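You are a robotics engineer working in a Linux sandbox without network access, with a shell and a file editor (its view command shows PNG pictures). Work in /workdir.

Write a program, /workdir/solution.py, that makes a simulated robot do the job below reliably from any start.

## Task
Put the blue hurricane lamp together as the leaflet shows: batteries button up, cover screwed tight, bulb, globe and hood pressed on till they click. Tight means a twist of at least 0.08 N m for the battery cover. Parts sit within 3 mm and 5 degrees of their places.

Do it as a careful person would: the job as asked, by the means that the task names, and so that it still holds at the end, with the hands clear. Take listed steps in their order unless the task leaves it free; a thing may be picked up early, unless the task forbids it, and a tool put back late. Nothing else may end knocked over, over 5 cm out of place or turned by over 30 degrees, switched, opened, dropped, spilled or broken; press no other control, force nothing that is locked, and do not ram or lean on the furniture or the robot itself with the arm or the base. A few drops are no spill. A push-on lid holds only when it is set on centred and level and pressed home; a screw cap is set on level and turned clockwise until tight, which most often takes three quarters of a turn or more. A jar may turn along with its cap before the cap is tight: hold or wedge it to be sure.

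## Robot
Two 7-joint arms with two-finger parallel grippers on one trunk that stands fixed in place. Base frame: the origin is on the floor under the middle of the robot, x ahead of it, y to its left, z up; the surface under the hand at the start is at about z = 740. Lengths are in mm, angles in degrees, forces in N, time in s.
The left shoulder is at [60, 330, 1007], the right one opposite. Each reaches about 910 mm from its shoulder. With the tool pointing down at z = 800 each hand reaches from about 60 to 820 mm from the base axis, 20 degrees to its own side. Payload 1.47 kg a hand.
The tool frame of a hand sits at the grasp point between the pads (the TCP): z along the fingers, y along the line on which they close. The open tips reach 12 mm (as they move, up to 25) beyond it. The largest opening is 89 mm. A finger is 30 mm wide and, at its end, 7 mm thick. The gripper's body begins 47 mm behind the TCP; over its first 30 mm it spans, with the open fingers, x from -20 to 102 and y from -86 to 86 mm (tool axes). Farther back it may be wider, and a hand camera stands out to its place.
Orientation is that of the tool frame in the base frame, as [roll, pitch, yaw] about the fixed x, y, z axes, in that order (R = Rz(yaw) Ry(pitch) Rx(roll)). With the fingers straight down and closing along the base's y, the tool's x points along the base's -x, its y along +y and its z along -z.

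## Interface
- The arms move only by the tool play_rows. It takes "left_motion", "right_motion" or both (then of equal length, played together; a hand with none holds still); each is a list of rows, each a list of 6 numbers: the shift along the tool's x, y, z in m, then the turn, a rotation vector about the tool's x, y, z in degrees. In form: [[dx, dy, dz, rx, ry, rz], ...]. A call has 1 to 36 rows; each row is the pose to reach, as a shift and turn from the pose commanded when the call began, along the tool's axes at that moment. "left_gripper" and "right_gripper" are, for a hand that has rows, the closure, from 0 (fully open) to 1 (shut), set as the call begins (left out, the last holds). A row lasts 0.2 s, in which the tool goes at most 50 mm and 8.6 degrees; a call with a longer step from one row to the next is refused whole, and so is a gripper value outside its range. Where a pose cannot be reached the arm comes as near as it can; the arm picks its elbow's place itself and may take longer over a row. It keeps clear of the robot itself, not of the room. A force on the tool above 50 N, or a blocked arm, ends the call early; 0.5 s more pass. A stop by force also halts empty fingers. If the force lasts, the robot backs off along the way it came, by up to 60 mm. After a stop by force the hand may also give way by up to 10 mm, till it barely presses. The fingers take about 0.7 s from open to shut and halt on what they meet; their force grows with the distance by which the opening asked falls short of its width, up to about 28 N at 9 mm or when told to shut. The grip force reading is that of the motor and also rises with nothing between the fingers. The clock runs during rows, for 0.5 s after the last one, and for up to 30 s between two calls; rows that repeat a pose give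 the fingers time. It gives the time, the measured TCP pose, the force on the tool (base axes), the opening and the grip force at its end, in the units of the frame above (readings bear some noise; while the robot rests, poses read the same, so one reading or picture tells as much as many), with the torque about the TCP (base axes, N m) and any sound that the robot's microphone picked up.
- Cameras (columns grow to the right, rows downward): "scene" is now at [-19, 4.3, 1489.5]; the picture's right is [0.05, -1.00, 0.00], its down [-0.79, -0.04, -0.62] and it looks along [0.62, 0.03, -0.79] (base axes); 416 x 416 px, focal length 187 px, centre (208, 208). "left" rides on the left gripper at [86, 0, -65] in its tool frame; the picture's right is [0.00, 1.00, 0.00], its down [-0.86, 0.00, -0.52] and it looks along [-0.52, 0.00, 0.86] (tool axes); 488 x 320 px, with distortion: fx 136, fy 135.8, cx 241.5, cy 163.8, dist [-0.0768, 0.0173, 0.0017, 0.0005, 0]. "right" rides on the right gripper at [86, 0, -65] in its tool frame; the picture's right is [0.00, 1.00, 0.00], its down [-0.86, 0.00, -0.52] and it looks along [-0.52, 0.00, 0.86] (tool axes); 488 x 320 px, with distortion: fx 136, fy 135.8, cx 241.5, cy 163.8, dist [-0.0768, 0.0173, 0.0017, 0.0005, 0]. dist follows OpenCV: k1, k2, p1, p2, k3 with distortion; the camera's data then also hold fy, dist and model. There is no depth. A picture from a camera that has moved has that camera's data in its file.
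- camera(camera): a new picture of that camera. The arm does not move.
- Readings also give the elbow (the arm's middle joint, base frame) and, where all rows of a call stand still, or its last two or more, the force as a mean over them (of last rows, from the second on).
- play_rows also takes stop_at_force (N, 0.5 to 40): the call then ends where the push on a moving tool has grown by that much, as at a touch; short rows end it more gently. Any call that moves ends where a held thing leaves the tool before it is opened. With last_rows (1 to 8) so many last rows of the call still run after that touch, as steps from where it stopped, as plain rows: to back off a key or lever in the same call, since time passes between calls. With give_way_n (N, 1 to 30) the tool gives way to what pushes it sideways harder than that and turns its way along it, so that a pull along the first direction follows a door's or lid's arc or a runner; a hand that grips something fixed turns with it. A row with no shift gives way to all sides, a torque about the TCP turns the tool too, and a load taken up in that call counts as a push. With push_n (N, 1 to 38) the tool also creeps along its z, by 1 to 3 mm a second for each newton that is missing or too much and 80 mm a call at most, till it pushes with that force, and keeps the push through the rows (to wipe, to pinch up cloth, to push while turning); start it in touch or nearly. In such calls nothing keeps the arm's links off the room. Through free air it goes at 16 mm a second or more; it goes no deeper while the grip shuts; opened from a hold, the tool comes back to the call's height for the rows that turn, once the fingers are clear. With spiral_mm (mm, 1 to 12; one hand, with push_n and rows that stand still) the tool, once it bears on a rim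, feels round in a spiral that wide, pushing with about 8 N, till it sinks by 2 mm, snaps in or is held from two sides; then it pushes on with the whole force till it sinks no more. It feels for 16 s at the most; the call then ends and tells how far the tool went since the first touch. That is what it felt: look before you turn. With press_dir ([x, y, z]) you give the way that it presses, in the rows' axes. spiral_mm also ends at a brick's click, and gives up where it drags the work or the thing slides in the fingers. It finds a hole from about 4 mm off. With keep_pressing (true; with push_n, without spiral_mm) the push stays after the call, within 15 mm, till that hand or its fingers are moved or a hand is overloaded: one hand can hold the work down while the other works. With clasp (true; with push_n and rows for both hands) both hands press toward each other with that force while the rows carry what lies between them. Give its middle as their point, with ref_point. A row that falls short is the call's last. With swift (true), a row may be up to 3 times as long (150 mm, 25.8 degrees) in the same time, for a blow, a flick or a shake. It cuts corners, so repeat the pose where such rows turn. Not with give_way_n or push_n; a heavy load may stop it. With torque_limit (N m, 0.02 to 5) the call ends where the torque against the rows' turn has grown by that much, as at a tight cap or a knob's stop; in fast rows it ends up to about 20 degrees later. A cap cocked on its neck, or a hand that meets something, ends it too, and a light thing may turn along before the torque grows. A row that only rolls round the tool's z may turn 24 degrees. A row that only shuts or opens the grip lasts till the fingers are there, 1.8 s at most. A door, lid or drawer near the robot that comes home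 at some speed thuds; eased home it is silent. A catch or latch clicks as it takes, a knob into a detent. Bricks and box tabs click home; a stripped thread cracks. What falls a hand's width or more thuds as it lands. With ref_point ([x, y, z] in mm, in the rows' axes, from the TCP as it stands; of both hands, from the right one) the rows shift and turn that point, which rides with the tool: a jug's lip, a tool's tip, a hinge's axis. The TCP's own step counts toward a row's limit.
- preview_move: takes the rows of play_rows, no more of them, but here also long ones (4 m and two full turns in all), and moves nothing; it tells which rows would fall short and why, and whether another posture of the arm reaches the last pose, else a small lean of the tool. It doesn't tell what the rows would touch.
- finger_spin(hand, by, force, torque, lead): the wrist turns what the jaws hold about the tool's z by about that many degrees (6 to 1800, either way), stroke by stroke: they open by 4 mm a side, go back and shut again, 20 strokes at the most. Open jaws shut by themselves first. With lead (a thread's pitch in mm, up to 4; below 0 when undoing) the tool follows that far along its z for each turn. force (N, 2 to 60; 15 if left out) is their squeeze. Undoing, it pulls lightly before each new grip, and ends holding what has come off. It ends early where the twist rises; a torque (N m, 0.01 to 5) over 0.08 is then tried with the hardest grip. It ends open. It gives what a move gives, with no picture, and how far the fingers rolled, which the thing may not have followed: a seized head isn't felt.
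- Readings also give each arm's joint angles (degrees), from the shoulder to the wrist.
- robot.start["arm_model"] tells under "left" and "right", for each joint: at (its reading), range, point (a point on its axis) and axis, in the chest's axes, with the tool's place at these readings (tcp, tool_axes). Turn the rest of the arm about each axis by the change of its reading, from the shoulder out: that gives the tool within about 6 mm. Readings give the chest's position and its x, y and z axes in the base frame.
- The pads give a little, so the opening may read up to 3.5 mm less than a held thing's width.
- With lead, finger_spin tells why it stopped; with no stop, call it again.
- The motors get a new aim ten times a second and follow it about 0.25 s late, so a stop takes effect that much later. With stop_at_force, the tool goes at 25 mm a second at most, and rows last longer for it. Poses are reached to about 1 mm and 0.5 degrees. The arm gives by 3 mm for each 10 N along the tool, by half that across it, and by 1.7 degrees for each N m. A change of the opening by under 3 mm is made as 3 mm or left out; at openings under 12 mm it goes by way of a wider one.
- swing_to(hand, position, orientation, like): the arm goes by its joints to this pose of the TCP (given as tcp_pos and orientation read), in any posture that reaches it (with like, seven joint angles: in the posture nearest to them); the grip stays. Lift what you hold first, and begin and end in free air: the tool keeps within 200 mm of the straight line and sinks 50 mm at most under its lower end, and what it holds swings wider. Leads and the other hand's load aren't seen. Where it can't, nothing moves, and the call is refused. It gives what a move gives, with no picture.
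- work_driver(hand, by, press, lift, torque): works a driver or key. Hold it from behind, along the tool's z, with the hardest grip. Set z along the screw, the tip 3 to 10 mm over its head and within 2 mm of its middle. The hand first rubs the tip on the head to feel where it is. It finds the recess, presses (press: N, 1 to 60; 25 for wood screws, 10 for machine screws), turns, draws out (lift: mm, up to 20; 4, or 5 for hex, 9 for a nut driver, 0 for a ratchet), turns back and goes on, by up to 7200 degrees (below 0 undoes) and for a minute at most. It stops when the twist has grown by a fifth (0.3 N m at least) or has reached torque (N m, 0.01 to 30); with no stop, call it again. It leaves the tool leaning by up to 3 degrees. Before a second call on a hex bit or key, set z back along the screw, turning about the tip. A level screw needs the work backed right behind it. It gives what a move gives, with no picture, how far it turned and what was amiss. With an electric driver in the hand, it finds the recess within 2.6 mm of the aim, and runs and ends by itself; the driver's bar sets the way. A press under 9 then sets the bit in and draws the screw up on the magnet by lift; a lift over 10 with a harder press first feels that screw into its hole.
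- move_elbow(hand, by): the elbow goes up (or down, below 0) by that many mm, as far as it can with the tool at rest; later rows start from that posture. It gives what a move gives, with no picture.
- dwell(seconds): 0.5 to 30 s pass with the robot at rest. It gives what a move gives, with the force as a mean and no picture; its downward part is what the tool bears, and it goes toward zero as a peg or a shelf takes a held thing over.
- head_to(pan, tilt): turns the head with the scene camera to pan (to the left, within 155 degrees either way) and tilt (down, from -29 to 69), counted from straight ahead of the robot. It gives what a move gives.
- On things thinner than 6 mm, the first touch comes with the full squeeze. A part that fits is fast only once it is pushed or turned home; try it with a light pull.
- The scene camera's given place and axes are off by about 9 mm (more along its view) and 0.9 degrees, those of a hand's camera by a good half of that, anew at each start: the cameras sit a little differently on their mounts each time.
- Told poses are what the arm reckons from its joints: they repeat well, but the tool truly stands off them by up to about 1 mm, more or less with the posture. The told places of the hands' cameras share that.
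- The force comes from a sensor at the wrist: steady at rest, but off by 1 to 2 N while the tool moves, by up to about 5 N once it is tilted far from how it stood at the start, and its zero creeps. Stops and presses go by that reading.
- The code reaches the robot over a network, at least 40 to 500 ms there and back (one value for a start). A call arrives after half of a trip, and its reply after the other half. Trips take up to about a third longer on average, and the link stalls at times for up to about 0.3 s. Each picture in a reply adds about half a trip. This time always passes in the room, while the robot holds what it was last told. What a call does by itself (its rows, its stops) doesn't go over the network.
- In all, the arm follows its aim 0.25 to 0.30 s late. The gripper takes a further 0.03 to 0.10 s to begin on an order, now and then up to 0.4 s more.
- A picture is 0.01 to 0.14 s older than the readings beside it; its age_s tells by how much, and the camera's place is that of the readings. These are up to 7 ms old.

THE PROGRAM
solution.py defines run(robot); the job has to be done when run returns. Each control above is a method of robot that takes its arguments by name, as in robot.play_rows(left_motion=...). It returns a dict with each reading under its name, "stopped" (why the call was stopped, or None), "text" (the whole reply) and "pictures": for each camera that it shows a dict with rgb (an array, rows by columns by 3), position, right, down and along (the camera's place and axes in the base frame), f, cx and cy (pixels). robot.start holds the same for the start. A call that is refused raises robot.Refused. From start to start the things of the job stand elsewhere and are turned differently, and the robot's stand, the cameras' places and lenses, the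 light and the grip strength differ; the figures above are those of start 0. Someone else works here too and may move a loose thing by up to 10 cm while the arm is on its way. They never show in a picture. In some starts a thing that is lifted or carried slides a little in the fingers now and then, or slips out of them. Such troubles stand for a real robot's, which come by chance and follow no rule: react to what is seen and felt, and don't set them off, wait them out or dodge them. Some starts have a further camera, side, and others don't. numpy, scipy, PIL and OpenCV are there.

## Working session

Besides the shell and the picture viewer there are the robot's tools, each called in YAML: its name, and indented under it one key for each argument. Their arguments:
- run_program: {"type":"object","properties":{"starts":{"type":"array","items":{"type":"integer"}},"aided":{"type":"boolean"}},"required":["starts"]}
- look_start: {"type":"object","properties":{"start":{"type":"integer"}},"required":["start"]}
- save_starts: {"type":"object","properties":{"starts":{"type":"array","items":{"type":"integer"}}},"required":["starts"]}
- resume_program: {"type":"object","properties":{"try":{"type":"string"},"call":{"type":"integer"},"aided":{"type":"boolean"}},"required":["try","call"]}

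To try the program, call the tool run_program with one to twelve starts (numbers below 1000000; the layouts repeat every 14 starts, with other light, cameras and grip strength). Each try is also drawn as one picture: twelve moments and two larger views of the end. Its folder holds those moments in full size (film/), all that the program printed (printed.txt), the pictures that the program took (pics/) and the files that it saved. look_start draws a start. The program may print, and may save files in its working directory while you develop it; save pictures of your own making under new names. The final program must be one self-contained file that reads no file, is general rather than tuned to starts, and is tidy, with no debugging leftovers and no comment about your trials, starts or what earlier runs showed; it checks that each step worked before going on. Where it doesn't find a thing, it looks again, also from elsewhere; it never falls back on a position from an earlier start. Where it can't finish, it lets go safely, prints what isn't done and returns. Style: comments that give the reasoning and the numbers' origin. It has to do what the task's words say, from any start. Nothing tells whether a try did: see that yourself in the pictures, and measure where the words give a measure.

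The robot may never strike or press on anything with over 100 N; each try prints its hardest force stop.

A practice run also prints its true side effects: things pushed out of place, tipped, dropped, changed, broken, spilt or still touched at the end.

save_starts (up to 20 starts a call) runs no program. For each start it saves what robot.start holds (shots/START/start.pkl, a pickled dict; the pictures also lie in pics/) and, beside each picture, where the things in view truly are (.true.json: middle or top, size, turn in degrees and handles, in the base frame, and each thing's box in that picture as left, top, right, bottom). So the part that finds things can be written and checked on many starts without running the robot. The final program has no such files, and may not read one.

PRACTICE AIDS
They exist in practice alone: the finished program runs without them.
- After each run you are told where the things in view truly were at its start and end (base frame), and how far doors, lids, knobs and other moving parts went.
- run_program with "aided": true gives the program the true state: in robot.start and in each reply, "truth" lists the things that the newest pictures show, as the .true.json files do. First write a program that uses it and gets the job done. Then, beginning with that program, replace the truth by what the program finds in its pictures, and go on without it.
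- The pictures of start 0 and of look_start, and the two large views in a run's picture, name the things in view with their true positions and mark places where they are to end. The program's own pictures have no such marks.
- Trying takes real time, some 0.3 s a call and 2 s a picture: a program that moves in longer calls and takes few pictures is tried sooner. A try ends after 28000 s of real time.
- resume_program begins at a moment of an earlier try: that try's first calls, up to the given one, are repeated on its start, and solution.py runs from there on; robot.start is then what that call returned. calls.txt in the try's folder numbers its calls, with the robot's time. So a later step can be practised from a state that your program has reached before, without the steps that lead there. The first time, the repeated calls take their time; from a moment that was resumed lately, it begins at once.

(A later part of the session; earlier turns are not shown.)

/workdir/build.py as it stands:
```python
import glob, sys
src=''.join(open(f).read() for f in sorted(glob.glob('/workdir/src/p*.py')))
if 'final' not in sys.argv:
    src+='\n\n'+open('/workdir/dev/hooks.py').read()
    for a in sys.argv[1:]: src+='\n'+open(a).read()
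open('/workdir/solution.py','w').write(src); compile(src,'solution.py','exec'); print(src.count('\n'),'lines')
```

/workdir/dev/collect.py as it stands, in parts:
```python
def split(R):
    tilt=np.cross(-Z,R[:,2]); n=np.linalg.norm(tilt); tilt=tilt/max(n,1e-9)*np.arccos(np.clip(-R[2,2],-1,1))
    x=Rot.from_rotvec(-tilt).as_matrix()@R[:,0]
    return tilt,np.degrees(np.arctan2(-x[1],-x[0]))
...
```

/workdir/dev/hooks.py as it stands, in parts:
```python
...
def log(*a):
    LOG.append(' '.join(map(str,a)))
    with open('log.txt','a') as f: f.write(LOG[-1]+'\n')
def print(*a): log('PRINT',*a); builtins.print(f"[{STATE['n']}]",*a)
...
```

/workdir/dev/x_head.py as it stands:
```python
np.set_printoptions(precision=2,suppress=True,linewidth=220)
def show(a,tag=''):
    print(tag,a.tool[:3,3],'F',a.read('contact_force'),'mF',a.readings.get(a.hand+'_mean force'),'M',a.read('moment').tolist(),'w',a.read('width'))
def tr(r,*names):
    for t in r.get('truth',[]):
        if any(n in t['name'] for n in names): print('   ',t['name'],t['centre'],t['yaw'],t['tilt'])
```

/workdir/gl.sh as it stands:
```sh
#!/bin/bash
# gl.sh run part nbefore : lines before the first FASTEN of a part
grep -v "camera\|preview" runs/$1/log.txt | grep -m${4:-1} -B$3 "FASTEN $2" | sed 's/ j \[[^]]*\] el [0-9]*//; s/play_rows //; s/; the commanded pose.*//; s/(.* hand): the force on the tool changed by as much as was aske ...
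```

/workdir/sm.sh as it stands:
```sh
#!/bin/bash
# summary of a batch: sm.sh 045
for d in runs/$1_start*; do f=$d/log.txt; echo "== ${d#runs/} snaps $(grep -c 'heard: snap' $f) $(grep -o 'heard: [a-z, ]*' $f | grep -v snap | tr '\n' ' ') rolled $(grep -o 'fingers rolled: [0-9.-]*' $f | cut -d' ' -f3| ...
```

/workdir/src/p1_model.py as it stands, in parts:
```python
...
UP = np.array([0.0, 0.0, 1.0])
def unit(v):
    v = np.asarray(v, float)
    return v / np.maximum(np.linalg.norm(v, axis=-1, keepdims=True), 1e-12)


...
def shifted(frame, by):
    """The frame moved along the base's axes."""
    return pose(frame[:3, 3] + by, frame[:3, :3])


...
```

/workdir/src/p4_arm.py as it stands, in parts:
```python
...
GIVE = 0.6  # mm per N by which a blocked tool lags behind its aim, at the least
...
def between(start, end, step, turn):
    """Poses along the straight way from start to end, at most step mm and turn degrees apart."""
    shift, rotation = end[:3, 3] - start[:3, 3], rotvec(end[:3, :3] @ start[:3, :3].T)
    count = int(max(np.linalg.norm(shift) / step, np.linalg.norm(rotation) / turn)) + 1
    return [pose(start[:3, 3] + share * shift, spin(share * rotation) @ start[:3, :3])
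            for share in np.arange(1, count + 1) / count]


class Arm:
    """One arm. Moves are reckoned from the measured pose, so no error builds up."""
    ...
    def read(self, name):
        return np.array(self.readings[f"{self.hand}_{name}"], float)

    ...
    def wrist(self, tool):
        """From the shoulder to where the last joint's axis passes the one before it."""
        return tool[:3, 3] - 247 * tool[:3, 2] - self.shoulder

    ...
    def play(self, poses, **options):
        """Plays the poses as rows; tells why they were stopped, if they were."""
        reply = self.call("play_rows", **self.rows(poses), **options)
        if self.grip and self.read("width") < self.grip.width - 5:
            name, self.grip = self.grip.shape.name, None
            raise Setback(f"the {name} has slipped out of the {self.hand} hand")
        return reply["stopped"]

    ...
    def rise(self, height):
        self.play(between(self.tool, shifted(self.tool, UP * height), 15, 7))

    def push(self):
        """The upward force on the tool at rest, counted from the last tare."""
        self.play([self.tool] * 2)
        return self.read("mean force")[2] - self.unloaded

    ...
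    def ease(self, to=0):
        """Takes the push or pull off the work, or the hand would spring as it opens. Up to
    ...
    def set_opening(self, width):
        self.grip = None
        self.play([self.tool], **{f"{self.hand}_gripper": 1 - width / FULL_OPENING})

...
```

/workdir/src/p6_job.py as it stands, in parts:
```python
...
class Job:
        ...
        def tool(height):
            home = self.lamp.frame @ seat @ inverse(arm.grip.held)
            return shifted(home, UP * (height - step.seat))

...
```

```bash
cd /workdir && ls runs | tail -15 && ./sm.sh 051 && ./gl.sh 051_start41038 bulb 14 6 | tail -90
```

```text
050_start30033
050_start30034
050_start30035
051_start41036
051_start41037
051_start41038
051_start41039
051_start41040
051_start41041
051_start41042
051_start41043
051_start41044
051_start41045
051_start41046
051_start41047
== 051_start41036 snaps 3  rolled 688.0  
== 051_start41037 snaps 3  rolled 712.0  
== 051_start41038 snaps 3  rolled 685.0  bulb 3.6>14.1 FAIL|bulb 3.1>13.1 FAIL|bulb 2.7>13.8 FAIL|
== 051_start41039 snaps 3  rolled 690.0  
== 051_start41040 snaps 3  rolled 681.0  hood 8.4>0.8|
== 051_start41041 snaps 3  rolled 703.0  
== 051_start41042 snaps 3  rolled 712.0  bulb 9.4>0.0|bulb 9.4>10.1 FAIL|globe 7.8>0.6|
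== 051_start41043 snaps 3  rolled 688.0  hood 8.9>0.4|
== 051_start41044 snaps 3  rolled 689.0  globe 0.6>11.8 FAIL|
== 051_start41045 snaps 3  rolled 720.0  globe 6.1>-0.8|
== 051_start41046 snaps 3  rolled 733.0  bulb 9.8>1.2|bulb 9.8>-0.5|
== 051_start41047 snaps 3  rolled 681.0  
#213 436.3 l [1, 1.0] at [473.  265.4 772.3] F [ 0.2 -0.4  0.9] w 22.9 
#214 437.5 l [3] at [473.1 265.8 811.9] F [ 0.  -0.4  0. ] w 22.9 
  held bulb moved [0. 0. 0.] [0. 0. 0.] agree 0.28  
#217 443.3 l [23] at [ 646.1 -163.   939. ] F [ 0.3 -0.1  0.2] w 22.9 
  sight base moved [-1.9  1.   0. ] 0.1 agree 0.74 
  held bulb moved [-0.6  0.  -0.6] [-0.  -0.3 -0. ] agree 0.55  
#219 444.8 l [2] at [ 645.2 -160.7  938.5] F [ 0.1 -0.3  0.4] w 22.9 
#220 447.4 l [10, 5] at [ 644.9 -161.2  891.2] F [ 0.2 -0.1  0.6] w 22.9 
  sight base moved [-0.5 -0.2  0. ] -0.2 agree 0.77 
  held bulb moved [-0.8 -0.  -0.7] [0.  0.2 0.1] agree 0.65  
#222 448.9 l [2] at [ 646.  -161.8  887. ] F [ 0.  -0.1  0.4] w 22.9 
#223 450.0 l [2] at [ 646.  -161.8  886.9] F [ 0.  -0.1  0.4] w 22.9 
#224 452.8 l [16, 4] at [ 645.4 -162.4  870.9] F [-0.3 -0.4  1. ] w 22.9 ["stopped in row 11 
#225 454.2 l [8, 4] at [ 645.5 -162.2  870.8] F [-0.3 -0.4  1.3] w 22.9 ["stopped in row 4 
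FASTEN bulb gap 3.6 -> 3.6 True
--
#229 460.4 l [2] at [ 648.7 -164.4  869.6] F [ 0.3 -1.5  9.9] w 22.9 
#230 461.3 l [1] at [ 647.3 -163.5  869.9] F [ 0.6 -1.3  4.9] w 22.9 
#231 462.4 l [2] at [ 647.4 -163.4  869.9] F [ 0.8 -1.   5.2] w 22.9 
#232 463.2 l [1] at [ 647.2 -163.1  870.2] F [ 1.2 -1.2  3.5] w 22.9 
#233 464.4 l [2] at [ 647.1 -163.2  870.2] F [ 1.1 -1.3  3.4] w 22.9 
#234 465.3 l [1] at [ 647.2 -163.1  870.3] F [ 0.6 -1.9  2.4] w 22.9 
#235 466.1 l [1] at [ 647.  -162.7  870.6] F [ 1.  -2.8 -0.1] w 22.9 
#236 467.2 l [2] at [ 647.  -162.6  870.7] F [ 0.8 -2.8  0.1] w 22.9 
#237 468.3 l [1] at [ 646.7 -162.2  875. ] F [-0.3 -1.2  0. ] w 22.9 
#238 469.4 l [2] at [ 646.7 -162.2  875.3] F [-0.1 -0.3  0.5] w 22.9 
#239 470.3 l [1] at [ 646.7 -162.   878.3] F [-0.2 -0.4  0.2] w 22.9 
#240 471.4 l [2] at [ 646.7 -162.   878.3] F [-0.4 -0.3  0.3] w 22.9 
#241 472.3 l [1] at [ 646.6 -162.2  881.1] F [ 0.  -0.3  0. ] w 22.9 
#242 473.4 l [2] at [ 646.8 -162.1  881.3] F [0. 0. 0.] w 22.9 
FASTEN bulb gap 3.6 -> 14.1 False
PRINT The bulb has not gone home.
#243 475.1 l [5] at [ 645.5 -162.3  939.2] F [ 0.2 -0.2  0.4] w 22.9 
  sight base moved [0.2 0.3 0. ] -0.1 agree 0.75 
  held bulb moved [ 0.   0.  -0.1] [-0.  -0.5 -0. ] agree 0.68  
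#245 476.6 l [2] at [ 645.9 -161.3  938.5] F [-0.1  0.   0.5] w 22.9 
#246 479.3 l [10, 5] at [ 646.4 -161.8  890.7] F [ 0.2 -0.1  0.5] w 22.9 
  sight base moved [-0.  -0.3  0. ] -0.3 agree 0.76 
  held bulb moved [-0.5  0.1 -0.5] [-0.  -0.2 -0. ] agree 0.63  
#248 480.7 l [2] at [ 645.1 -162.4  886. ] F [-0.2  0.   0.2] w 22.9 
#249 481.8 l [2] at [ 645.3 -162.3  886.3] F [-0.1  0.3  0.3] w 22.9 
#250 484.9 l [16, 4] at [ 646.2 -162.4  870.1] F [-0.1  0.1  1.4] w 22.9 ["stopped in row 12 
#251 486.4 l [8, 4] at [ 646.4 -162.2  870. ] F [-0.2 -0.1  1.4] w 22.9 ["stopped in row 4 
FASTEN bulb gap 3.1 -> 3.1 True
--
#255 492.6 l [2] at [ 649.  -164.4  868.8] F [ 0.2 -0.9 10.2] w 22.9 
#256 493.5 l [1] at [ 648.1 -163.7  869.2] F [ 1.2 -2.5  4.8] w 22.9 
#257 494.6 l [2] at [ 648.1 -163.6  869.2] F [ 1.3 -2.3  4.8] w 22.9 
#258 495.5 l [1] at [ 648.  -163.2  869.9] F [ 1.9 -2.3  3.3] w 22.9 
#259 496.6 l [2] at [ 647.9 -163.2  869.9] F [ 1.7 -2.1  3.3] w 22.9 
#260 497.4 l [1] at [ 647.9 -163.3  870. ] F [ 1.8 -1.8  3. ] w 22.9 
#261 498.4 l [1] at [ 647.  -163.   870.2] F [ 2.1 -2.   0.7] w 22.9 
#262 499.5 l [2] at [ 647.  -162.8  870.2] F [ 1.6 -2.2  0.7] w 22.9 
#263 500.4 l [1] at [ 646.7 -162.1  872.2] F [ 0.7 -2.6 -0.7] w 22.9 
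#264 501.5 l [2] at [ 647.  -162.1  873.9] F [-0.2 -1.3 -0.2] w 22.9 
#265 502.4 l [1] at [ 647.1 -162.1  877.5] F [-0.5 -0.6  0.4] w 22.9 
#266 503.5 l [2] at [ 647.1 -162.1  877.3] F [ 0.2 -0.6  0.4] w 22.9 
#267 504.4 l [1] at [ 646.9 -162.   879.9] F [0.  0.  0.3] w 22.9 
#268 505.5 l [2] at [ 646.9 -162.1  880.1] F [ 0.1 -0.1  0.4] w 22.9 
FASTEN bulb gap 3.1 -> 13.1 False
PRINT The bulb has not gone home.
#269 507.2 l [5] at [ 646.  -161.6  938.4] F [0.  0.  0.2] w 22.9 
  sight base moved [0.4 0.6 0. ] -0.1 agree 0.74 
  held bulb moved [-0.   0.1 -0.1] [-0.  -0.4 -0. ] agree 0.62  
#271 508.6 l [2] at [ 646.  -161.8  938.8] F [-0.1 -0.1  0.4] w 22.9 
#272 511.4 l [10, 5] at [ 646.7 -161.9  890.6] F [ 0.1 -0.1  0.8] w 22.9 
  sight base moved [-0.2 -0.7  0. ] 0.1 agree 0.79 
  held bulb moved [-0.4  0.  -0.4] [ 0.  -0.2  0. ] agree 0.64  
#274 512.8 l [2] at [ 646.3 -161.8  886.2] F [ 0.1 -0.1  0.2] w 22.9 
#275 513.9 l [2] at [ 646.4 -161.6  886.1] F [-0.1  0.   0.4] w 22.9 
#276 516.9 l [16, 4] at [ 646.4 -162.6  869.5] F [0.  0.1 1.4] w 22.9 ["stopped in row 12 
#277 518.4 l [8, 4] at [ 646.6 -162.4  869.5] F [ 0.  -0.1  1.7] w 22.9 ["stopped in row 4 
FASTEN bulb gap 2.7 -> 2.7 True
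--
#281 524.5 l [2] at [ 649.3 -164.9  868.6] F [-0.1 -0.4 10.3] w 22.9 
#282 525.4 l [1] at [ 648.5 -164.3  868.5] F [ 1.9 -2.3  4.8] w 22.9 
#283 526.5 l [2] at [ 648.4 -164.2  868.5] F [ 1.9 -1.7  5. ] w 22.9 
#284 527.4 l [1] at [ 648.3 -164.   869.6] F [ 1.5 -2.1  3.7] w 22.9 
#285 528.5 l [2] at [ 648.3 -163.9  869.6] F [ 1.2 -2.1  3.8] w 22.9 
#286 529.3 l [1] at [ 648.3 -164.   869.9] F [ 1.7 -2.1  1.6] w 22.9 
#287 530.2 l [1] at [ 647.8 -163.6  871. ] F [ 2.3 -2.3  0.2] w 22.9 
#288 531.4 l [2] at [ 647.5 -163.3  871. ] F [ 2.  -2.4  0.4] w 22.9 
#289 532.4 l [1] at [ 646.5 -162.3  873.6] F [ 0.  -0.2  0.2] w 22.9 
#290 533.5 l [2] at [ 646.6 -162.3  873.9] F [ 0.3 -0.1  0.1] w 22.9 
#291 534.4 l [1] at [ 646.5 -162.6  877.4] F [ 0.2 -0.1  0.3] w 22.9 
#292 535.5 l [2] at [ 646.6 -162.6  877.4] F [0.2 0.  0.1] w 22.9 
#293 536.4 l [1] at [ 646.9 -162.5  880.5] F [0.2 0.2 0.3] w 22.9 
#294 537.5 l [2] at [ 646.9 -162.6  880.6] F [0.  0.1 0.2] w 22.9 
FASTEN bulb gap 2.7 -> 13.8 False
```

```bash
cd /workdir && for d in runs/051_start*; do echo "== $d"; grep -E "play_rows \[12, (2[4-9]|30)\]" $d/log.txt | sed 's/ j \[[^]]*\] el [0-9]*//; s/play_rows //' | cut -c1-260; done
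```

```text
== runs/051_start41036
#147 304.8 l [12, 24] at [715.1 269.2 865.5] F [-6.2 -0.7 23.6] w 22.8 ['heard: snap']
#176 355.3 l [12, 24] at [722.9 272.8 870.8] F [-7.2  1.5 22.5] w 58.0 ['heard: snap']
#207 406.7 l [12, 24] at [731.1 271.3 942.1] F [-6.3  0.9 23.8] w 33.6 ['heard: snap']
== runs/051_start41037
#166 360.1 l [12, 24] at [470.5 433.4 867. ] F [-4.9 -0.9 25. ] w 22.4 ['heard: snap']
#218 450.3 l [12, 24] at [458.7 461.8 871.1] F [-6.3 -4.  23.8] w 57.7 ['heard: snap']
#247 495.9 l [12, 24] at [464.6 455.  938.4] F [-6.7 -2.3 24.1] w 33.3 ['heard: snap']
== runs/051_start41038
#226 457.3 l [12, 24] at [ 648.8 -164.6  869.3] F [-6.5  5.6 24.2] w 22.9 
#252 489.4 l [12, 24] at [ 648.8 -164.4  868.4] F [-5.7  5.2 23.7] w 22.9 
#278 521.5 l [12, 24] at [ 649.1 -164.8  868.3] F [-6.9  5.6 23.7] w 22.9 
#359 659.2 l [12, 26] at [ 645.5 -168.1  867.6] F [-8.7  7.4 25.2] w 22.9 ['heard: snap']
#391 710.4 l [12, 24] at [ 654.5 -169.2  872. ] F [-9.7  8.5 23.7] w 58.0 ['heard: snap']
#425 761.3 r [12, 24] at [ 660.4 -175.2  942.6] F [-4.7 -2.6 22.9] w 33.5 ['heard: snap']
== runs/051_start41039
#145 308.1 l [12, 24] at [549.2  85.6 865.6] F [-3.5  1.8 22.9] w 22.4 ['heard: snap']
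#193 399.2 r [12, 24] at [549.7  97.7 870.1] F [-8.8 -5.1 23.7] w 57.8 ['heard: snap']
#268 536.0 r [12, 26] at [557.5 100.3 942.4] F [-5.8 -5.2 25.3] w 33.3 ['heard: snap']
== runs/051_start41040
#201 436.1 r [12, 26] at [491.   64.3 866.6] F [-6.7 -8.3 25.8] w 22.3 ['heard: snap']
#254 538.5 r [12, 24] at [500.5  66.6 870.5] F [-7.3 -7.  24. ] w 55.9 ['heard: snap']
#284 592.2 r [12, 24] at [509.4  67.  942.9] F [-7.5 -5.2 23.5] w 33.6 ['heard: snap']
== runs/051_start41041
#231 459.8 r [12, 24] at [402.  109.7 865.7] F [-4.2 -6.6 23.4] w 22.8 ['heard: snap']
#260 506.3 l [12, 24] at [399.8 128.9 870. ] F [-7.2  4.5 23.5] w 58.0 ['heard: snap']
#289 549.9 r [12, 24] at [391.5 126.5 938.3] F [-2.3 -5.  22.3] w 33.1 ['heard: snap']
== runs/051_start41042
#282 608.6 l [12, 26] at [575.8  99.1 864.7] F [-7.4 -0.4 25.3] w 22.8 
#305 641.0 l [12, 26] at [575.6  97.8 863.2] F [-10.6   5.9  26.2] w 22.8 ['heard: snap']
#335 709.3 r [12, 24] at [564.8  70.9 872.4] F [-5.7 -8.1 23.2] w 58.0 ['heard: snap']
#365 762.2 r [12, 24] at [559.   78.2 942.1] F [-4.5 -6.4 22.7] w 33.2 ['heard: snap']
== runs/051_start41043
#147 315.3 l [12, 24] at [550.1 110.4 866.6] F [-5.1  2.8 23.9] w 22.7 ['heard: snap']
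#176 370.0 l [12, 24] at [549.7 122.6 870. ] F [-6.2  5.2 22.4] w 56.2 ['heard: snap']
#210 428.8 r [12, 24] at [556.  126.  943.6] F [-7.5 -5.9 24.1] w 33.1 ['heard: snap']
== runs/051_start41044
#185 367.1 l [12, 24] at [568.4  53.6 865.7] F [-6.3  3.8 24.5] w 22.9 ['heard: snap']
#212 407.9 l [12, 24] at [582.5  67.7 890.8] F [-6.4  3.6 24.1] w 56.2 
#235 435.6 l [12, 24] at [581.1  69.2 889.8] F [-9.   5.3 22.8] w 56.2 ['heard: snap']
#266 479.8 r [12, 24] at [578.1  66.1 943.1] F [-5.3 -7.3 22.6] w 33.7 ['heard: snap']
== runs/051_start41045
#255 527.8 r [12, 24] at [506.   31.6 866.1] F [-6.8 -6.1 23.5] w 22.8 ['heard: snap']
#289 583.7 l [12, 24] at [515.3  59.5 870.9] F [-7.3  4.9 24.1] w 58.0 ['heard: snap']
#320 633.0 r [12, 24] at [507.6  47.9 943. ] F [-5.1 -7.  23.9] w 33.6 ['heard: snap']
== runs/051_start41046
#188 424.1 r [12, 24] at [537.8  66.4 865.9] F [-5.3 -3.7 23.5] w 22.8 ['heard: snap']
#237 525.4 r [12, 24] at [523.8  83.6 869.7] F [-8.  -6.8 23.1] w 57.6 ['heard: snap']
#268 578.1 r [12, 24] at [530.6  82.6 943.4] F [-6.  -5.4 23.5] w 33.2 ['heard: snap']
== runs/051_start41047
#166 333.6 l [12, 24] at [548.6  99.5 867.5] F [-6.1  3.2 22.9] w 22.8 ['heard: snap']
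#195 381.2 l [12, 24] at [560.1 125.5 871.5] F [-4.9  2.7 23.6] w 58.1 ['heard: snap']
#227 430.1 r [12, 24] at [553.6 114.4 941.9] F [-5.  -5.4 23.9] w 33.3 ['heard: snap']
```

```bash
cd /workdir && cat src/p5_plan.py
```

```text
# ------------------------------------------------------------------------------ grips

# held is the part's frame in the tool frame, with its x on the side where the pads have
# their bulk; width is the opening on the part, opening that on the way there.
Grip = namedtuple("Grip", "shape held width opening")


def pinches(shape, width, opening, slant, height, x, inset, by_the_ends=False):
    """The two grips, with the camera on either side, in which the tool is slanted from the
    part's axis and that axis, at this height, passes the pads at x and inset from the tips."""
    rotation = spin([0, slant, 0]) @ DOWN @ spin([90 * by_the_ends, 0, 0])
    held = pose([x, 0, fingertip(width) - inset] - height * rotation[:, 2], rotation)
    return [Grip(shape, turn @ held, width, opening)
            for turn in (np.eye(4), pose([0, 0, 0], spin(UP * 180)))]


def from_above(shape, width, opening, tips, slants=(0,), aside=0):
    """With the lowest corner of the 30 mm wide pads at tips over the part's foot."""
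    return [grip for slant in slants for angle in [np.radians(slant)]
            for grip in pinches(shape, width, opening, slant,
                                tips + 12 * np.cos(angle) + 15 * np.sin(angle), -aside, 12)]


def from_the_side(shape, width, opening, depth, heights, by_the_ends=False):
    """With the pads' foremost corner at depth beyond the axis; heights maps slants to where
    they pinch. By the ends, the fingers close along the axis instead of across it."""
    grips = []
    for slant, height in heights.items():
        sine, cosine = np.sin(np.radians(slant)), np.cos(np.radians(slant))
        # The more the tool leans, the nearer the pinch comes to that corner.
        x = -12 * cosine
        inset = (depth - (15 - abs(x)) * abs(cosine)) / sine
        grips += pinches(shape, width, opening, slant, height, x, inset, by_the_ends)
    return grips


# seat: the height of the part's foot over the lamp's when it is home; rim: that at which it
# lands if it misses. grips serve to put it on; spares only to move or turn it on the table.
# A lying part is taken at a slant of 50 degrees, so that the hand leans by 40 degrees on the
# table and by 50 over the lamp, and needs no second grip to stand it up.
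Step = namedtuple("Step", "shape seat rim grips spares")
# The wells leave 5 mm between batteries, so the fingers pass the others 4 mm farther out.
BATTERY_IN = Step(BATTERY, 7, 40, from_above(BATTERY, 32.8, 48, 40, aside=4),
                  from_above(BATTERY, 32.8, 48, 30, [25])
                  + from_the_side(BATTERY, 32.8, 58, 13,
                                  {50: 45, 70: 30, 90: 30, 110: 30, 130: 15}))
# The cover is too wide for the hand: it is held by its socket, over the ring round that.
COVER_ON = Step(COVER, 30, 40, from_above(COVER, 31, 48, 52), from_above(COVER, 31, 48, 51, [20]))
BULB_ON = Step(BULB, 84.5, 96,
               from_the_side(BULB, 22.5, 40, 9, {50: 36}) + from_above(BULB, 22.5, 40, 24),
               from_the_side(BULB, 22.5, 40, 9, dict.fromkeys([70, 90, 110, 130], 34))
               + from_the_side(BULB, 22, 40, 9, dict.fromkeys([50, 70, 90, 110, 130], 20))
               + from_the_side(BULB, 51, 66, 9, dict.fromkeys(range(60, 121, 15), 25.5), True))
GLOBE_ON = Step(GLOBE, 73.5, 80,
                from_the_side(GLOBE, 58, 78, 16, {50: 59}) + from_above(GLOBE, 58, 78, 52, [0, 20]),
                from_the_side(GLOBE, 58, 78, 16, {70: 45, 90: 42, 110: 40, 130: 26}))
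HOOD_ON = Step(HOOD, 151, 160, from_above(HOOD, 33.4, 50, 24, [0, 25]), [])
LEAFLET = [BATTERY_IN] * 3 + [COVER_ON, BULB_ON, GLOBE_ON, HOOD_ON]


def turns(frame):
    """A round part's frame in all its equivalent turns about its axis."""
    return [frame @ pose([0, 0, 0], spin(UP * angle)) for angle in range(0, 360, 15)]


def body(grip):
    """The hand with a part in it, as points in the tool frame."""
    return np.vstack([hand_points(grip.width), carry(grip.held, grip.shape.hull)])


def above(tool, terrain, points):
    """The tool raised straight up until the points are free to travel."""
    return shifted(tool, UP * max(terrain.lift(carry(tool, points)), 0))


# ------------------------------------------------------------------------------ planning

# One way to have the hand at a part: its cost, the part's frame and the tool's pose.
Hold = namedtuple("Hold", "cost frame tool")
Errand = namedtuple("Errand", "cost arm part grip pick put")


def holds(arm, grip, frames, terrain):
    """The cheapest ways for the arm to hold a part at one of these frames."""
    hand = np.vstack([hand_points(grip.width), hand_points(grip.opening)])
    found = []
    for frame in frames:
        tool = frame @ inverse(grip.held)
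        cost = arm.strain(tool)
        if cost < np.inf:
            cost = max(cost, arm.strain(shifted(tool, 70 * UP)))
            found.append(Hold(cost + terrain.crowding(carry(tool, hand)), frame, tool))
    return sorted((hold for hold in found if hold.cost < np.inf), key=lambda hold: hold.cost)


def feasible(arm, stops, terrain):
    """Whether the robot itself says that the arm can go down to each (tool pose, body) in
    turn, and on a little, since the last look shifts a pose by some millimetres."""
    corners = [arm.tool]
    for tool, points in stops:
        hover = shifted(tool, UP * max(terrain.lift(carry(tool, points)), 70))
        outward = 5 * unit(arm.wrist(tool) * (1, 1, 0))
        corners += arm.route(corners[-1], hover, terrain, points) + [shifted(tool, outward), hover]
    return arm.can_follow(corners[1:])
```

```bash
cd /workdir && cat xb.sh; grep -n "^#22[3-9] " runs/051_start41038/log.txt | cut -c1-200; sed -n 222,228p runs/051_start41038/calls.txt | cut -c1-200
cat > dev/x20.py <<'EOF'
def run(robot):
    arm=Arm(robot,'left')
    inward=-unit(arm.wrist(arm.tool)*(1,1,0))
    builtins.print('tool',arm.tool[:3,3],'z',arm.tool[:3,2].round(2).tolist(),'inward',inward.round(2).tolist())
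    def press(f,k):
        d=arm.tool[:3,:3].T@unit(-UP+k*inward)
        p0=arm.tool[:3,3]
        arm.play([arm.tool]*12,push_n=f,press_dir=d.tolist())
        builtins.print('k',k,'f',f,'F',arm.read('contact_force'),'moved',arm.tool[:3,3]-p0,'clicks',arm.clicks)
        arm.ease(to=1)
        builtins.print('   eased',arm.read('contact_force'),arm.tool[:3,3])
    for k in (0,.15,.3,.45): press(12,k)
    for f in (16,18,20,22,24,26,28):
        if arm.clicks: break
        press(f,.3)
EOF
python3 build.py dev/x20.py
```

```text
#!/bin/bash
cat src/p[1-5]*.py dev/x_head.py $1 > solution.py
290:#223 450.0 l play_rows [2] at [ 646.  -161.8  886.9] F [ 0.  -0.1  0.4] w 22.9 j [ 26  45  13  84 -80   6  73] el 1178 
291:#224 452.8 l play_rows [16, 4] at [ 645.4 -162.4  870.9] F [-0.3 -0.4  1. ] w 22.9 j [ 27  46  11  83 -83   5  77] el 1171 ["stopped in row 11 (left hand): the force on the tool changed by as much
292:#225 454.2 l play_rows [8, 4] at [ 645.5 -162.2  870.8] F [-0.3 -0.4  1.3] w 22.9 j [ 27  47  10  83 -84   4  78] el 1171 ["stopped in row 4 (left hand): the force on the tool changed by as much a
294:#226 457.3 l play_rows [12, 24] at [ 648.8 -164.6  869.3] F [-6.5  5.6 24.2] w 22.9 j [ 30  48   7  80 -93   2  89] el 1165 
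295:#227 458.4 l play_rows [2] at [ 648.9 -164.7  869.3] F [-6.2  5.  24. ] w 22.9 j [ 30  48   7  80 -93   2  89] el 1165 
296:#228 459.3 l play_rows [1] at [ 648.7 -164.5  869.6] F [ 0.5 -1.5  9.6] w 22.9 j [ 29  48   8  81 -88   3  83] el 1167 
297:#229 460.4 l play_rows [2] at [ 648.7 -164.4  869.6] F [ 0.3 -1.5  9.9] w 22.9 j [ 28  48   8  81 -88   3  83] el 1167 
222 448.9 s play_rows
223 450.0 s play_rows
224 452.8 s play_rows
225 454.2 s play_rows
226 457.3 s play_rows
227 458.4 s play_rows
228 459.3 s play_rows
1510 lines
```

resume_program:
  try: "051_start41038"
  call: 225

```text
start 41038: the program ran to its end; ended at 571 s after 93 calls; force stops 0; side effects: lamp bulb is still touched; picture: runs/052_start41038/film.png
truly, at the start (base frame, mm): lamp base middle [661.0, -174.0, 760.0], turned -18.0 degrees; yellow battery middle [646.0, 158.0, 770.0], turned -115.0 degrees; yellow battery middle [580.0, 134.0, 770.0], turned -79.0 degrees; yellow battery middle [616.0, 241.0, 770.0], turned 77.0 degrees; battery cover middle [435.0, 129.0, 773.0], turned 108.0 degrees; lamp bulb middle [478.0, 283.0, 751.0], turned 80.0 degrees; lamp globe middle [561.0, 335.0, 769.0], turned -82.0 degrees; lamp hood middle [575.0, 24.0, 763.0], turned 137.0 degrees; bulb holder middle [680.0, 40.0, 748.0], turned -90.0 degrees
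truly, at the end (base frame, mm): lamp base middle [653.0, -158.0, 772.0], turned -13.0 degrees; yellow battery middle [655.0, -135.0, 786.0], turned -116.0 degrees; yellow battery middle [629.0, -162.0, 786.0], turned -108.0 degrees; yellow battery middle [665.0, -171.0, 794.0], turned -91.0 degrees; battery cover middle [645.0, -152.0, 814.0], turned 108.0 degrees; lamp bulb middle [633.0, -142.0, 861.0], turned 144.0 degrees; lamp globe middle [561.0, 335.0, 769.0], turned -82.0 degrees; lamp hood middle [575.0, 24.0, 763.0], turned 137.0 degrees; bulb holder middle [680.0, 40.0, 748.0], turned -90.0 degrees; leaflet middle [889.0, 100.0, 873.0], turned -90.0 degrees
tool [ 645.5 -162.2  870.9] z [0.63, -0.44, -0.64] inward [-0.75, 0.66, -0.0]
k 0 f 12 F [-2.3  1.2 12. ] moved [ 1.3 -1.1 -0.9] clicks 0
   eased [ 0.1 -2.1  3. ] [ 646.7 -162.7  870.9]
k 0.15 f 12 F [-1.5 -0.9 12.1] moved [-0.3  0.4 -0.9] clicks 0
   eased [ 0.4 -2.7  1.8] [ 645.5 -161.5  870.5]
k 0.3 f 12 F [ 0.7 -2.3 12.1] moved [-0.9  0.7 -0.5] clicks 0
   eased [ 1.7 -3.9  1.8] [ 643.3 -159.7  871. ]
k 0.45 f 12 F [ 3.1 -4.5 10.3] moved [-1.5  1.3 -1.3] clicks 0
   eased [ 2.5 -5.1  3.2] [ 640.5 -157.1  870.8]
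k 0.3 f 16 F [ 4.2 -6.2 13.9] moved [-0.4  0.5 -0.9] clicks 0
   eased [ 3.7 -3.9  2.6] [ 637.9 -153.2  871.9]
k 0.3 f 18 F [ 7.  -6.8 15.8] moved [ 1.2 -0.5 -1.3] clicks 0
   eased [ 3.9 -3.5  2.2] [ 635.5 -149.3  872.9]
k 0.3 f 20 F [ 7.3 -6.4 17.6] moved [ 0.5 -0.1 -1.1] clicks 0
   eased [ 4.4 -3.2  3.6] [ 632.4 -145.6  873.9]
k 0.3 f 22 F [ 7.8 -6.5 19.4] moved [-0.1 -0.4 -1.4] clicks 0
   eased [ 4.3 -3.4  2.9] [ 628.5 -141.5  875.1]
k 0.3 f 24 F [ 7.7 -6.  21.9] moved [-0.5 -0.3 -1.5] clicks 0
   eased [ 3.8 -2.8  2.3] [ 623.2 -137.1  876.4]
k 0.3 f 26 F [ 7.6 -5.5 22.3] moved [-0.3 -0.5 -1.6] clicks 0
   eased [ 3.2 -3.1  3.1] [ 617.2 -132.6  877.5]
k 0.3 f 28 F [ 6.5 -5.4 26.2] moved [ 0.9 -0.7 -2. ] clicks 0
   eased [ 2.8 -3.5  2.8] [ 612.1 -128.1  878. ]
```

```bash
cd /workdir && cat > dev/x21.py <<'EOF'
def run(robot):
    arm=Arm(robot,'left')
    for f in (24,27,30):
        if arm.clicks: break
        p0=arm.tool[:3,3]
        arm.press(f)
        builtins.print('f',f,'F',arm.read('contact_force'),'moved',arm.tool[:3,3]-p0,'clicks',arm.clicks)
        arm.ease()
        builtins.print('   eased',arm.read('contact_force'),arm.tool[:3,3])
    arm.set_opening(40); arm.rise(80)
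EOF
python3 build.py dev/x21.py
```

```text
1505 lines
```

resume_program:
  try: "051_start41038"
  call: 225

```text
start 41038: the program ran to its end; ended at 491 s after 29 calls; force stops 0; side effects: none; picture: runs/053_start41038/film.png
truly, at the start (base frame, mm): lamp base middle [661.0, -174.0, 760.0], turned -18.0 degrees; yellow battery middle [646.0, 158.0, 770.0], turned -115.0 degrees; yellow battery middle [580.0, 134.0, 770.0], turned -79.0 degrees; yellow battery middle [616.0, 241.0, 770.0], turned 77.0 degrees; battery cover middle [435.0, 129.0, 773.0], turned 108.0 degrees; lamp bulb middle [478.0, 283.0, 751.0], turned 80.0 degrees; lamp globe middle [561.0, 335.0, 769.0], turned -82.0 degrees; lamp hood middle [575.0, 24.0, 763.0], turned 137.0 degrees; bulb holder middle [680.0, 40.0, 748.0], turned -90.0 degrees
truly, at the end (base frame, mm): lamp base middle [662.0, -174.0, 760.0], turned -19.0 degrees; battery cover middle [662.0, -174.0, 803.0], turned 103.0 degrees; lamp bulb middle [663.0, -174.0, 851.0], turned 148.0 degrees; lamp globe middle [561.0, 335.0, 769.0], turned -82.0 degrees; lamp hood middle [575.0, 24.0, 763.0], turned 137.0 degrees; bulb holder middle [680.0, 40.0, 748.0], turned -90.0 degrees; leaflet middle [889.0, 100.0, 873.0], turned -90.0 degrees
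f 24 F [-6.5  5.6 24.2] moved [ 3.2 -2.4 -1.7] clicks 0
   eased [ 1.  -2.3  1.4] [ 647.5 -163.3  870.5]
f 27 F [-7.8  5.7 26.9] moved [ 2.2 -1.7 -1.8] clicks 0
   eased [ 1.9 -2.6  1.8] [ 648.4 -163.8  870. ]
f 30 F [-5.4  3.5 27.6] moved [ 2.6 -2.4 -3.9] clicks 0
   eased [ 0.5 -2.6  2.5] [ 648.5 -163.8  867.1]
```

```bash
cd /workdir && cat > dev/t30.py <<'EOF'
import glob,re,numpy as np
rows=[]
for f in sorted(glob.glob('/workdir/runs/0[45]*_start*/log.txt')):
    if not re.search(r'/0(43|44|45|46|50|51)_',f): continue
    L=[l for l in open(f) if l.startswith('#') and 'camera' not in l]
    for i,l in enumerate(L):
        m=re.search(r'play_rows \[12, (2[4-9]|30)\] at \[(.*?)\] F \[(.*?)\] w ([\d.]+) j \[(.*?)\]',l)
        if not m: continue
        p=np.array(m[2].split(),float);F=np.array(m[3].split(),float);j=np.array(m[5].split(),float)
        m0=re.search(r'at \[(.*?)\] F \[(.*?)\]',L[i-1]); p0=np.array(m0[1].split(),float)
        w=float(m[4]); n='bulb' if w<28 else 'hood' if w<40 else 'globe'
        rows.append((n,np.linalg.norm((p-p0)[:2]),(p-p0)[2],np.linalg.norm(F[:2]),'snap' in l,j[5],f.split('/')[-2],int(m[1])))
for n in ('bulb','globe','hood'):
    r=sorted([x for x in rows if x[0]==n],key=lambda x:x[1])
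    print(n,len(r),'drift pct',np.percentile([x[1] for x in r],[10,50,90,100]).round(1),'side',np.percentile([x[3] for x in r],[10,50,90,100]).round(1))
    for x in r:
        if not x[4] or x is r[-1] or x is r[-2]: print('   drift %.1f dz %.1f side %.1f snap %s j6 %.0f %s f%d'%x[1:])
EOF
python3 dev/t30.py
```

```text
bulb 65 drift pct [0.6 1.3 2.2 4.1] side [ 5.5  7.8 11.  13.8]
   drift 2.0 dz -2.8 side 7.4 snap False j6 104 051_start41042 f26
   drift 3.3 dz -1.6 side 7.7 snap False j6 0 051_start41038 f24
   drift 3.5 dz -1.2 side 8.9 snap False j6 -1 051_start41038 f24
   drift 4.1 dz -1.5 side 8.6 snap False j6 2 051_start41038 f24
globe 70 drift pct [0.2 0.7 1.7 3.9] side [ 5.6  8.4 11.5 16.9]
   drift 0.3 dz -0.5 side 10.5 snap False j6 41 045_start1003 f24
   drift 0.7 dz -0.8 side 7.1 snap False j6 85 046_start20021 f24
   drift 1.0 dz -0.6 side 14.0 snap False j6 26 046_start20012 f24
   drift 1.7 dz -4.6 side 8.5 snap False j6 84 046_start20021 f30
   drift 2.0 dz -11.5 side 4.0 snap False j6 28 046_start20016 f30
   drift 2.2 dz -1.1 side 4.3 snap False j6 30 046_start20016 f24
   drift 2.4 dz -1.3 side 7.3 snap False j6 27 051_start41044 f24
   drift 2.9 dz -9.6 side 7.4 snap False j6 27 046_start20016 f30
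   drift 3.9 dz -2.0 side 5.4 snap False j6 28 046_start20016 f24
hood 61 drift pct [1.4 1.9 2.3 3. ] side [5.8 7.8 9.  9.5]
   drift 3.0 dz -3.5 side 9.1 snap True j6 35 046_start20016 f24
   drift 3.0 dz -3.2 side 5.7 snap True j6 27 046_start20012 f24
```

```bash
cd /workdir && cat > dev/x22.py <<'EOF'
def run(robot):
    hand='left' if robot.start['left_width']<70 and robot.start['left_tcp_pos'][2]<1000 else 'right'
    arm=Arm(robot,hand)
    inward=-unit(arm.wrist(arm.tool)*(1,1,0))
    builtins.print('tool',arm.tool[:3,3],'z',arm.tool[:3,2].round(2).tolist(),'inward',inward.round(2).tolist(),'F',arm.read('contact_force'))
    def press(f,k):
        way=unit(-UP+k*inward)
        p0=arm.tool[:3,3]
        arm.play([arm.tool]*12,push_n=f,press_dir=(arm.tool[:3,:3].T@way).tolist())
        builtins.print('k',k,'f',f,'F',arm.read('contact_force'),'moved',arm.tool[:3,3]-p0,'clicks',arm.clicks)
        for _ in range(4):
            excess=arm.push()
            if -1.5<excess<2.5: break
            arm.play(between(arm.tool,shifted(arm.tool,-way*GIVE*np.clip(excess,-30,30)),15,7))
        builtins.print('   eased',arm.read('contact_force'),arm.tool[:3,3])
    for f in (24,):
        if arm.clicks: break
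        press(f,.25)
    arm.set_opening(float(arm.read('width'))+18); arm.rise(80)
EOF
python3 build.py dev/x22.py; grep -B3 -m1 "play_rows \[12, 24\] at \[582" runs/051_start41044/log.txt | cut -c1-150; grep -B3 -m1 "play_rows \[12, 26\]" runs/051_start41042/log.txt | cut -c1-150;  grep -B3 "play_rows \[12, 24\].* w 5" runs/046_start20016/log.txt | cut -c1-150
```

```text
1514 lines
#209 400.9 l play_rows [2] at [580.8  69.5 906.4] F [0.5 0.3 0.1] w 56.2 j [  9  14  18 117  -8  31   6] el 1279 
#210 403.6 l play_rows [14, 4] at [580.5  69.1 892.1] F [-0.2  0.3  0.9] w 56.2 j [ 10  16  18 118  -9  29   7] el 1276 ["stopped in row 10 (left hand
#211 404.9 l play_rows [7, 4] at [580.5  69.1 892.1] F [0.  0.5 1.3] w 56.2 j [ 10  16  18 118  -9  29   7] el 1276 ["stopped in row 4 (left hand): th
#212 407.9 l play_rows [12, 24] at [582.5  67.7 890.8] F [-6.4  3.6 24.1] w 56.2 j [ 10  16  17 118 -10  27   8] el 1275 
#280 603.9 l play_rows [17, 4] at [576.1 101.1 867.5] F [-0.5 -0.2  0.2] w 22.8 j [-141  -50  131   83   72  103   38] el 1167 ["stopped in row 13 (le
#281 605.4 l play_rows [7, 4] at [576.1 101.1 867.5] F [-0.4 -0.4  0.3] w 22.8 j [-141  -51  131   83   72  103   38] el 1166 ["stopped in row 3 (left
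FASTEN bulb gap 9.4 -> 0.0 True
#282 608.6 l play_rows [12, 26] at [575.8  99.1 864.7] F [-7.4 -0.4 25.3] w 22.8 j [-142  -51  132   82   72  104   37] el 1163 
#209 446.9 l play_rows [14, 4] at [574.8  67.4 900.5] F [ 0.5 -0.1  0.1] w 57.8 j [ 20  14   9 117 -17  32  35] el 1278 ["stopped in row 7 (left hand)
#210 448.3 l play_rows [10, 4] at [574.8  67.3 900.5] F [0.4 0.1 0.6] w 57.8 j [ 20  14   9 117 -17  32  35] el 1278 ["stopped in row 3 (left hand): t
#211 465.7 l play_rows [12, 8, 5] at [580.7  67.6 897.4] F [3.2 0.3 6.3] w 56.8 j [ 20  15   8 116 -17  31  35] el 1276 ['the left tool went since the
#212 468.9 l play_rows [12, 24] at [582.6  66.4 896.3] F [-2.2  3.7 22.8] w 56.4 j [ 20  15   8 116 -18  30  36] el 1276 
--
#237 501.8 l play_rows [14, 4] at [574.1  67.  908.4] F [0.5 0.3 0. ] w 56.1 j [ 20  14   9 116 -17  34  35] el 1280 ["stopped in row 4 (left hand): t
#238 503.2 l play_rows [14, 4] at [574.1  66.9 908.4] F [ 0.8  0.2 -0.1] w 56.1 j [ 20  14   9 116 -17  34  35] el 1280 ["stopped in row 3 (left hand)
#239 510.1 l play_rows [12, 8, 5] at [576.7  67.5 886.8] F [ 0.8 -0.1 -0.4] w 56.1 j [ 21  16   7 117 -20  30  38] el 1275 ['the left tool went since 
#240 513.3 l play_rows [12, 24] at [580.5  66.8 884.8] F [-3.3  4.3 22.9] w 56.1 j [ 22  16   7 118 -21  28  39] el 1274 
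--
#318 656.5 l play_rows [2] at [576.   67.8 902.7] F [ 0.2  0.1 -0.6] w 57.8 j [ -8  30  41  96 -20  62 -42] el 1241 
#319 659.2 l play_rows [14, 4] at [576.3  67.6 889.7] F [0.4 0.3 0.7] w 57.8 j [ -7  31  41  96 -20  61 -42] el 1238 ["stopped in row 9 (left hand): t
#320 660.6 l play_rows [8, 4] at [576.4  67.2 889.5] F [0.7 0.1 0.9] w 57.8 j [ -7  31  41  96 -20  61 -42] el 1238 ["stopped in row 4 (left hand): th
#321 663.8 l play_rows [12, 24] at [576.2  65.9 887.2] F [-8.1  5.1 23.3] w 57.8 j [ -7  31  41  97 -20  60 -42] el 1237 ['heard: snap']
```

resume_program:
  try: "051_start41038"
  call: 225

```text
start 41038: the program ran to its end; ended at 468 s after 11 calls; force stops 0; side effects: none; picture: runs/054_start41038/film.png
truly, at the start (base frame, mm): lamp base middle [661.0, -174.0, 760.0], turned -18.0 degrees; yellow battery middle [646.0, 158.0, 770.0], turned -115.0 degrees; yellow battery middle [580.0, 134.0, 770.0], turned -79.0 degrees; yellow battery middle [616.0, 241.0, 770.0], turned 77.0 degrees; battery cover middle [435.0, 129.0, 773.0], turned 108.0 degrees; lamp bulb middle [478.0, 283.0, 751.0], turned 80.0 degrees; lamp globe middle [561.0, 335.0, 769.0], turned -82.0 degrees; lamp hood middle [575.0, 24.0, 763.0], turned 137.0 degrees; bulb holder middle [680.0, 40.0, 748.0], turned -90.0 degrees
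truly, at the end (base frame, mm): lamp base middle [662.0, -174.0, 760.0], turned -19.0 degrees; battery cover middle [662.0, -174.0, 803.0], turned 103.0 degrees; lamp bulb middle [662.0, -174.0, 850.0], turned 145.0 degrees; lamp globe middle [561.0, 335.0, 769.0], turned -82.0 degrees; lamp hood middle [575.0, 24.0, 763.0], turned 137.0 degrees; bulb holder middle [680.0, 40.0, 748.0], turned -90.0 degrees; leaflet middle [889.0, 100.0, 873.0], turned -90.0 degrees
tool [ 645.5 -162.2  870.9] z [0.63, -0.44, -0.64] inward [-0.75, 0.66, -0.0] F [-0.3 -0.4  1.3]
k 0.25 f 24 F [-1.8  0.1 25.1] moved [-0.6  0.3 -2.4] clicks 1
   eased [-2.5  0.6  1.6] [ 645.4 -162.1  869.4]
```

resume_program:
  try: "051_start41044"
  call: 211

```text
start 41044: the program ran to its end; ended at 418 s after 11 calls; force stops 0; side effects: none; picture: runs/055_start41044/film.png
truly, at the start (base frame, mm): lamp base middle [580.0, 66.0, 760.0], turned 83.0 degrees; yellow battery middle [453.0, 61.0, 770.0], turned 54.0 degrees; yellow battery middle [473.0, 208.0, 770.0], turned 161.0 degrees; yellow battery middle [557.0, 217.0, 770.0], turned 2.0 degrees; battery cover middle [441.0, -100.0, 773.0], turned -134.0 degrees; lamp bulb middle [689.0, -47.0, 751.0], turned -81.0 degrees; lamp globe middle [676.0, 239.0, 782.0], turned -28.0 degrees; lamp hood middle [637.0, -135.0, 763.0], turned -27.0 degrees; bulb holder middle [680.0, 40.0, 748.0], turned -90.0 degrees
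truly, at the end (base frame, mm): lamp base middle [582.0, 69.0, 760.0], turned 81.0 degrees; yellow battery middle [590.0, 49.0, 777.0], turned 15.0 degrees; yellow battery middle [595.0, 87.0, 777.0], turned -121.0 degrees; yellow battery middle [560.0, 73.0, 777.0], turned 8.0 degrees; battery cover middle [582.0, 69.0, 803.0], turned -102.0 degrees; lamp bulb middle [582.0, 69.0, 850.0], turned -139.0 degrees; lamp globe middle [582.0, 69.0, 856.0], turned -39.0 degrees; lamp hood middle [637.0, -135.0, 763.0], turned -27.0 degrees; bulb holder middle [680.0, 40.0, 748.0], turned -90.0 degrees; leaflet middle [880.0, 98.0, 873.0], turned -91.0 degrees
tool [580.5  69.1 892.3] z [0.29, -0.14, -0.95] inward [-0.89, 0.45, -0.0] F [0.  0.5 1.3]
k 0.25 f 24 F [-4.9  2.8 25.3] moved [-1.1  0.3 -1.9] clicks 1
   eased [-2.3  2.  -1. ] [580.1  69.2 890.7]
```

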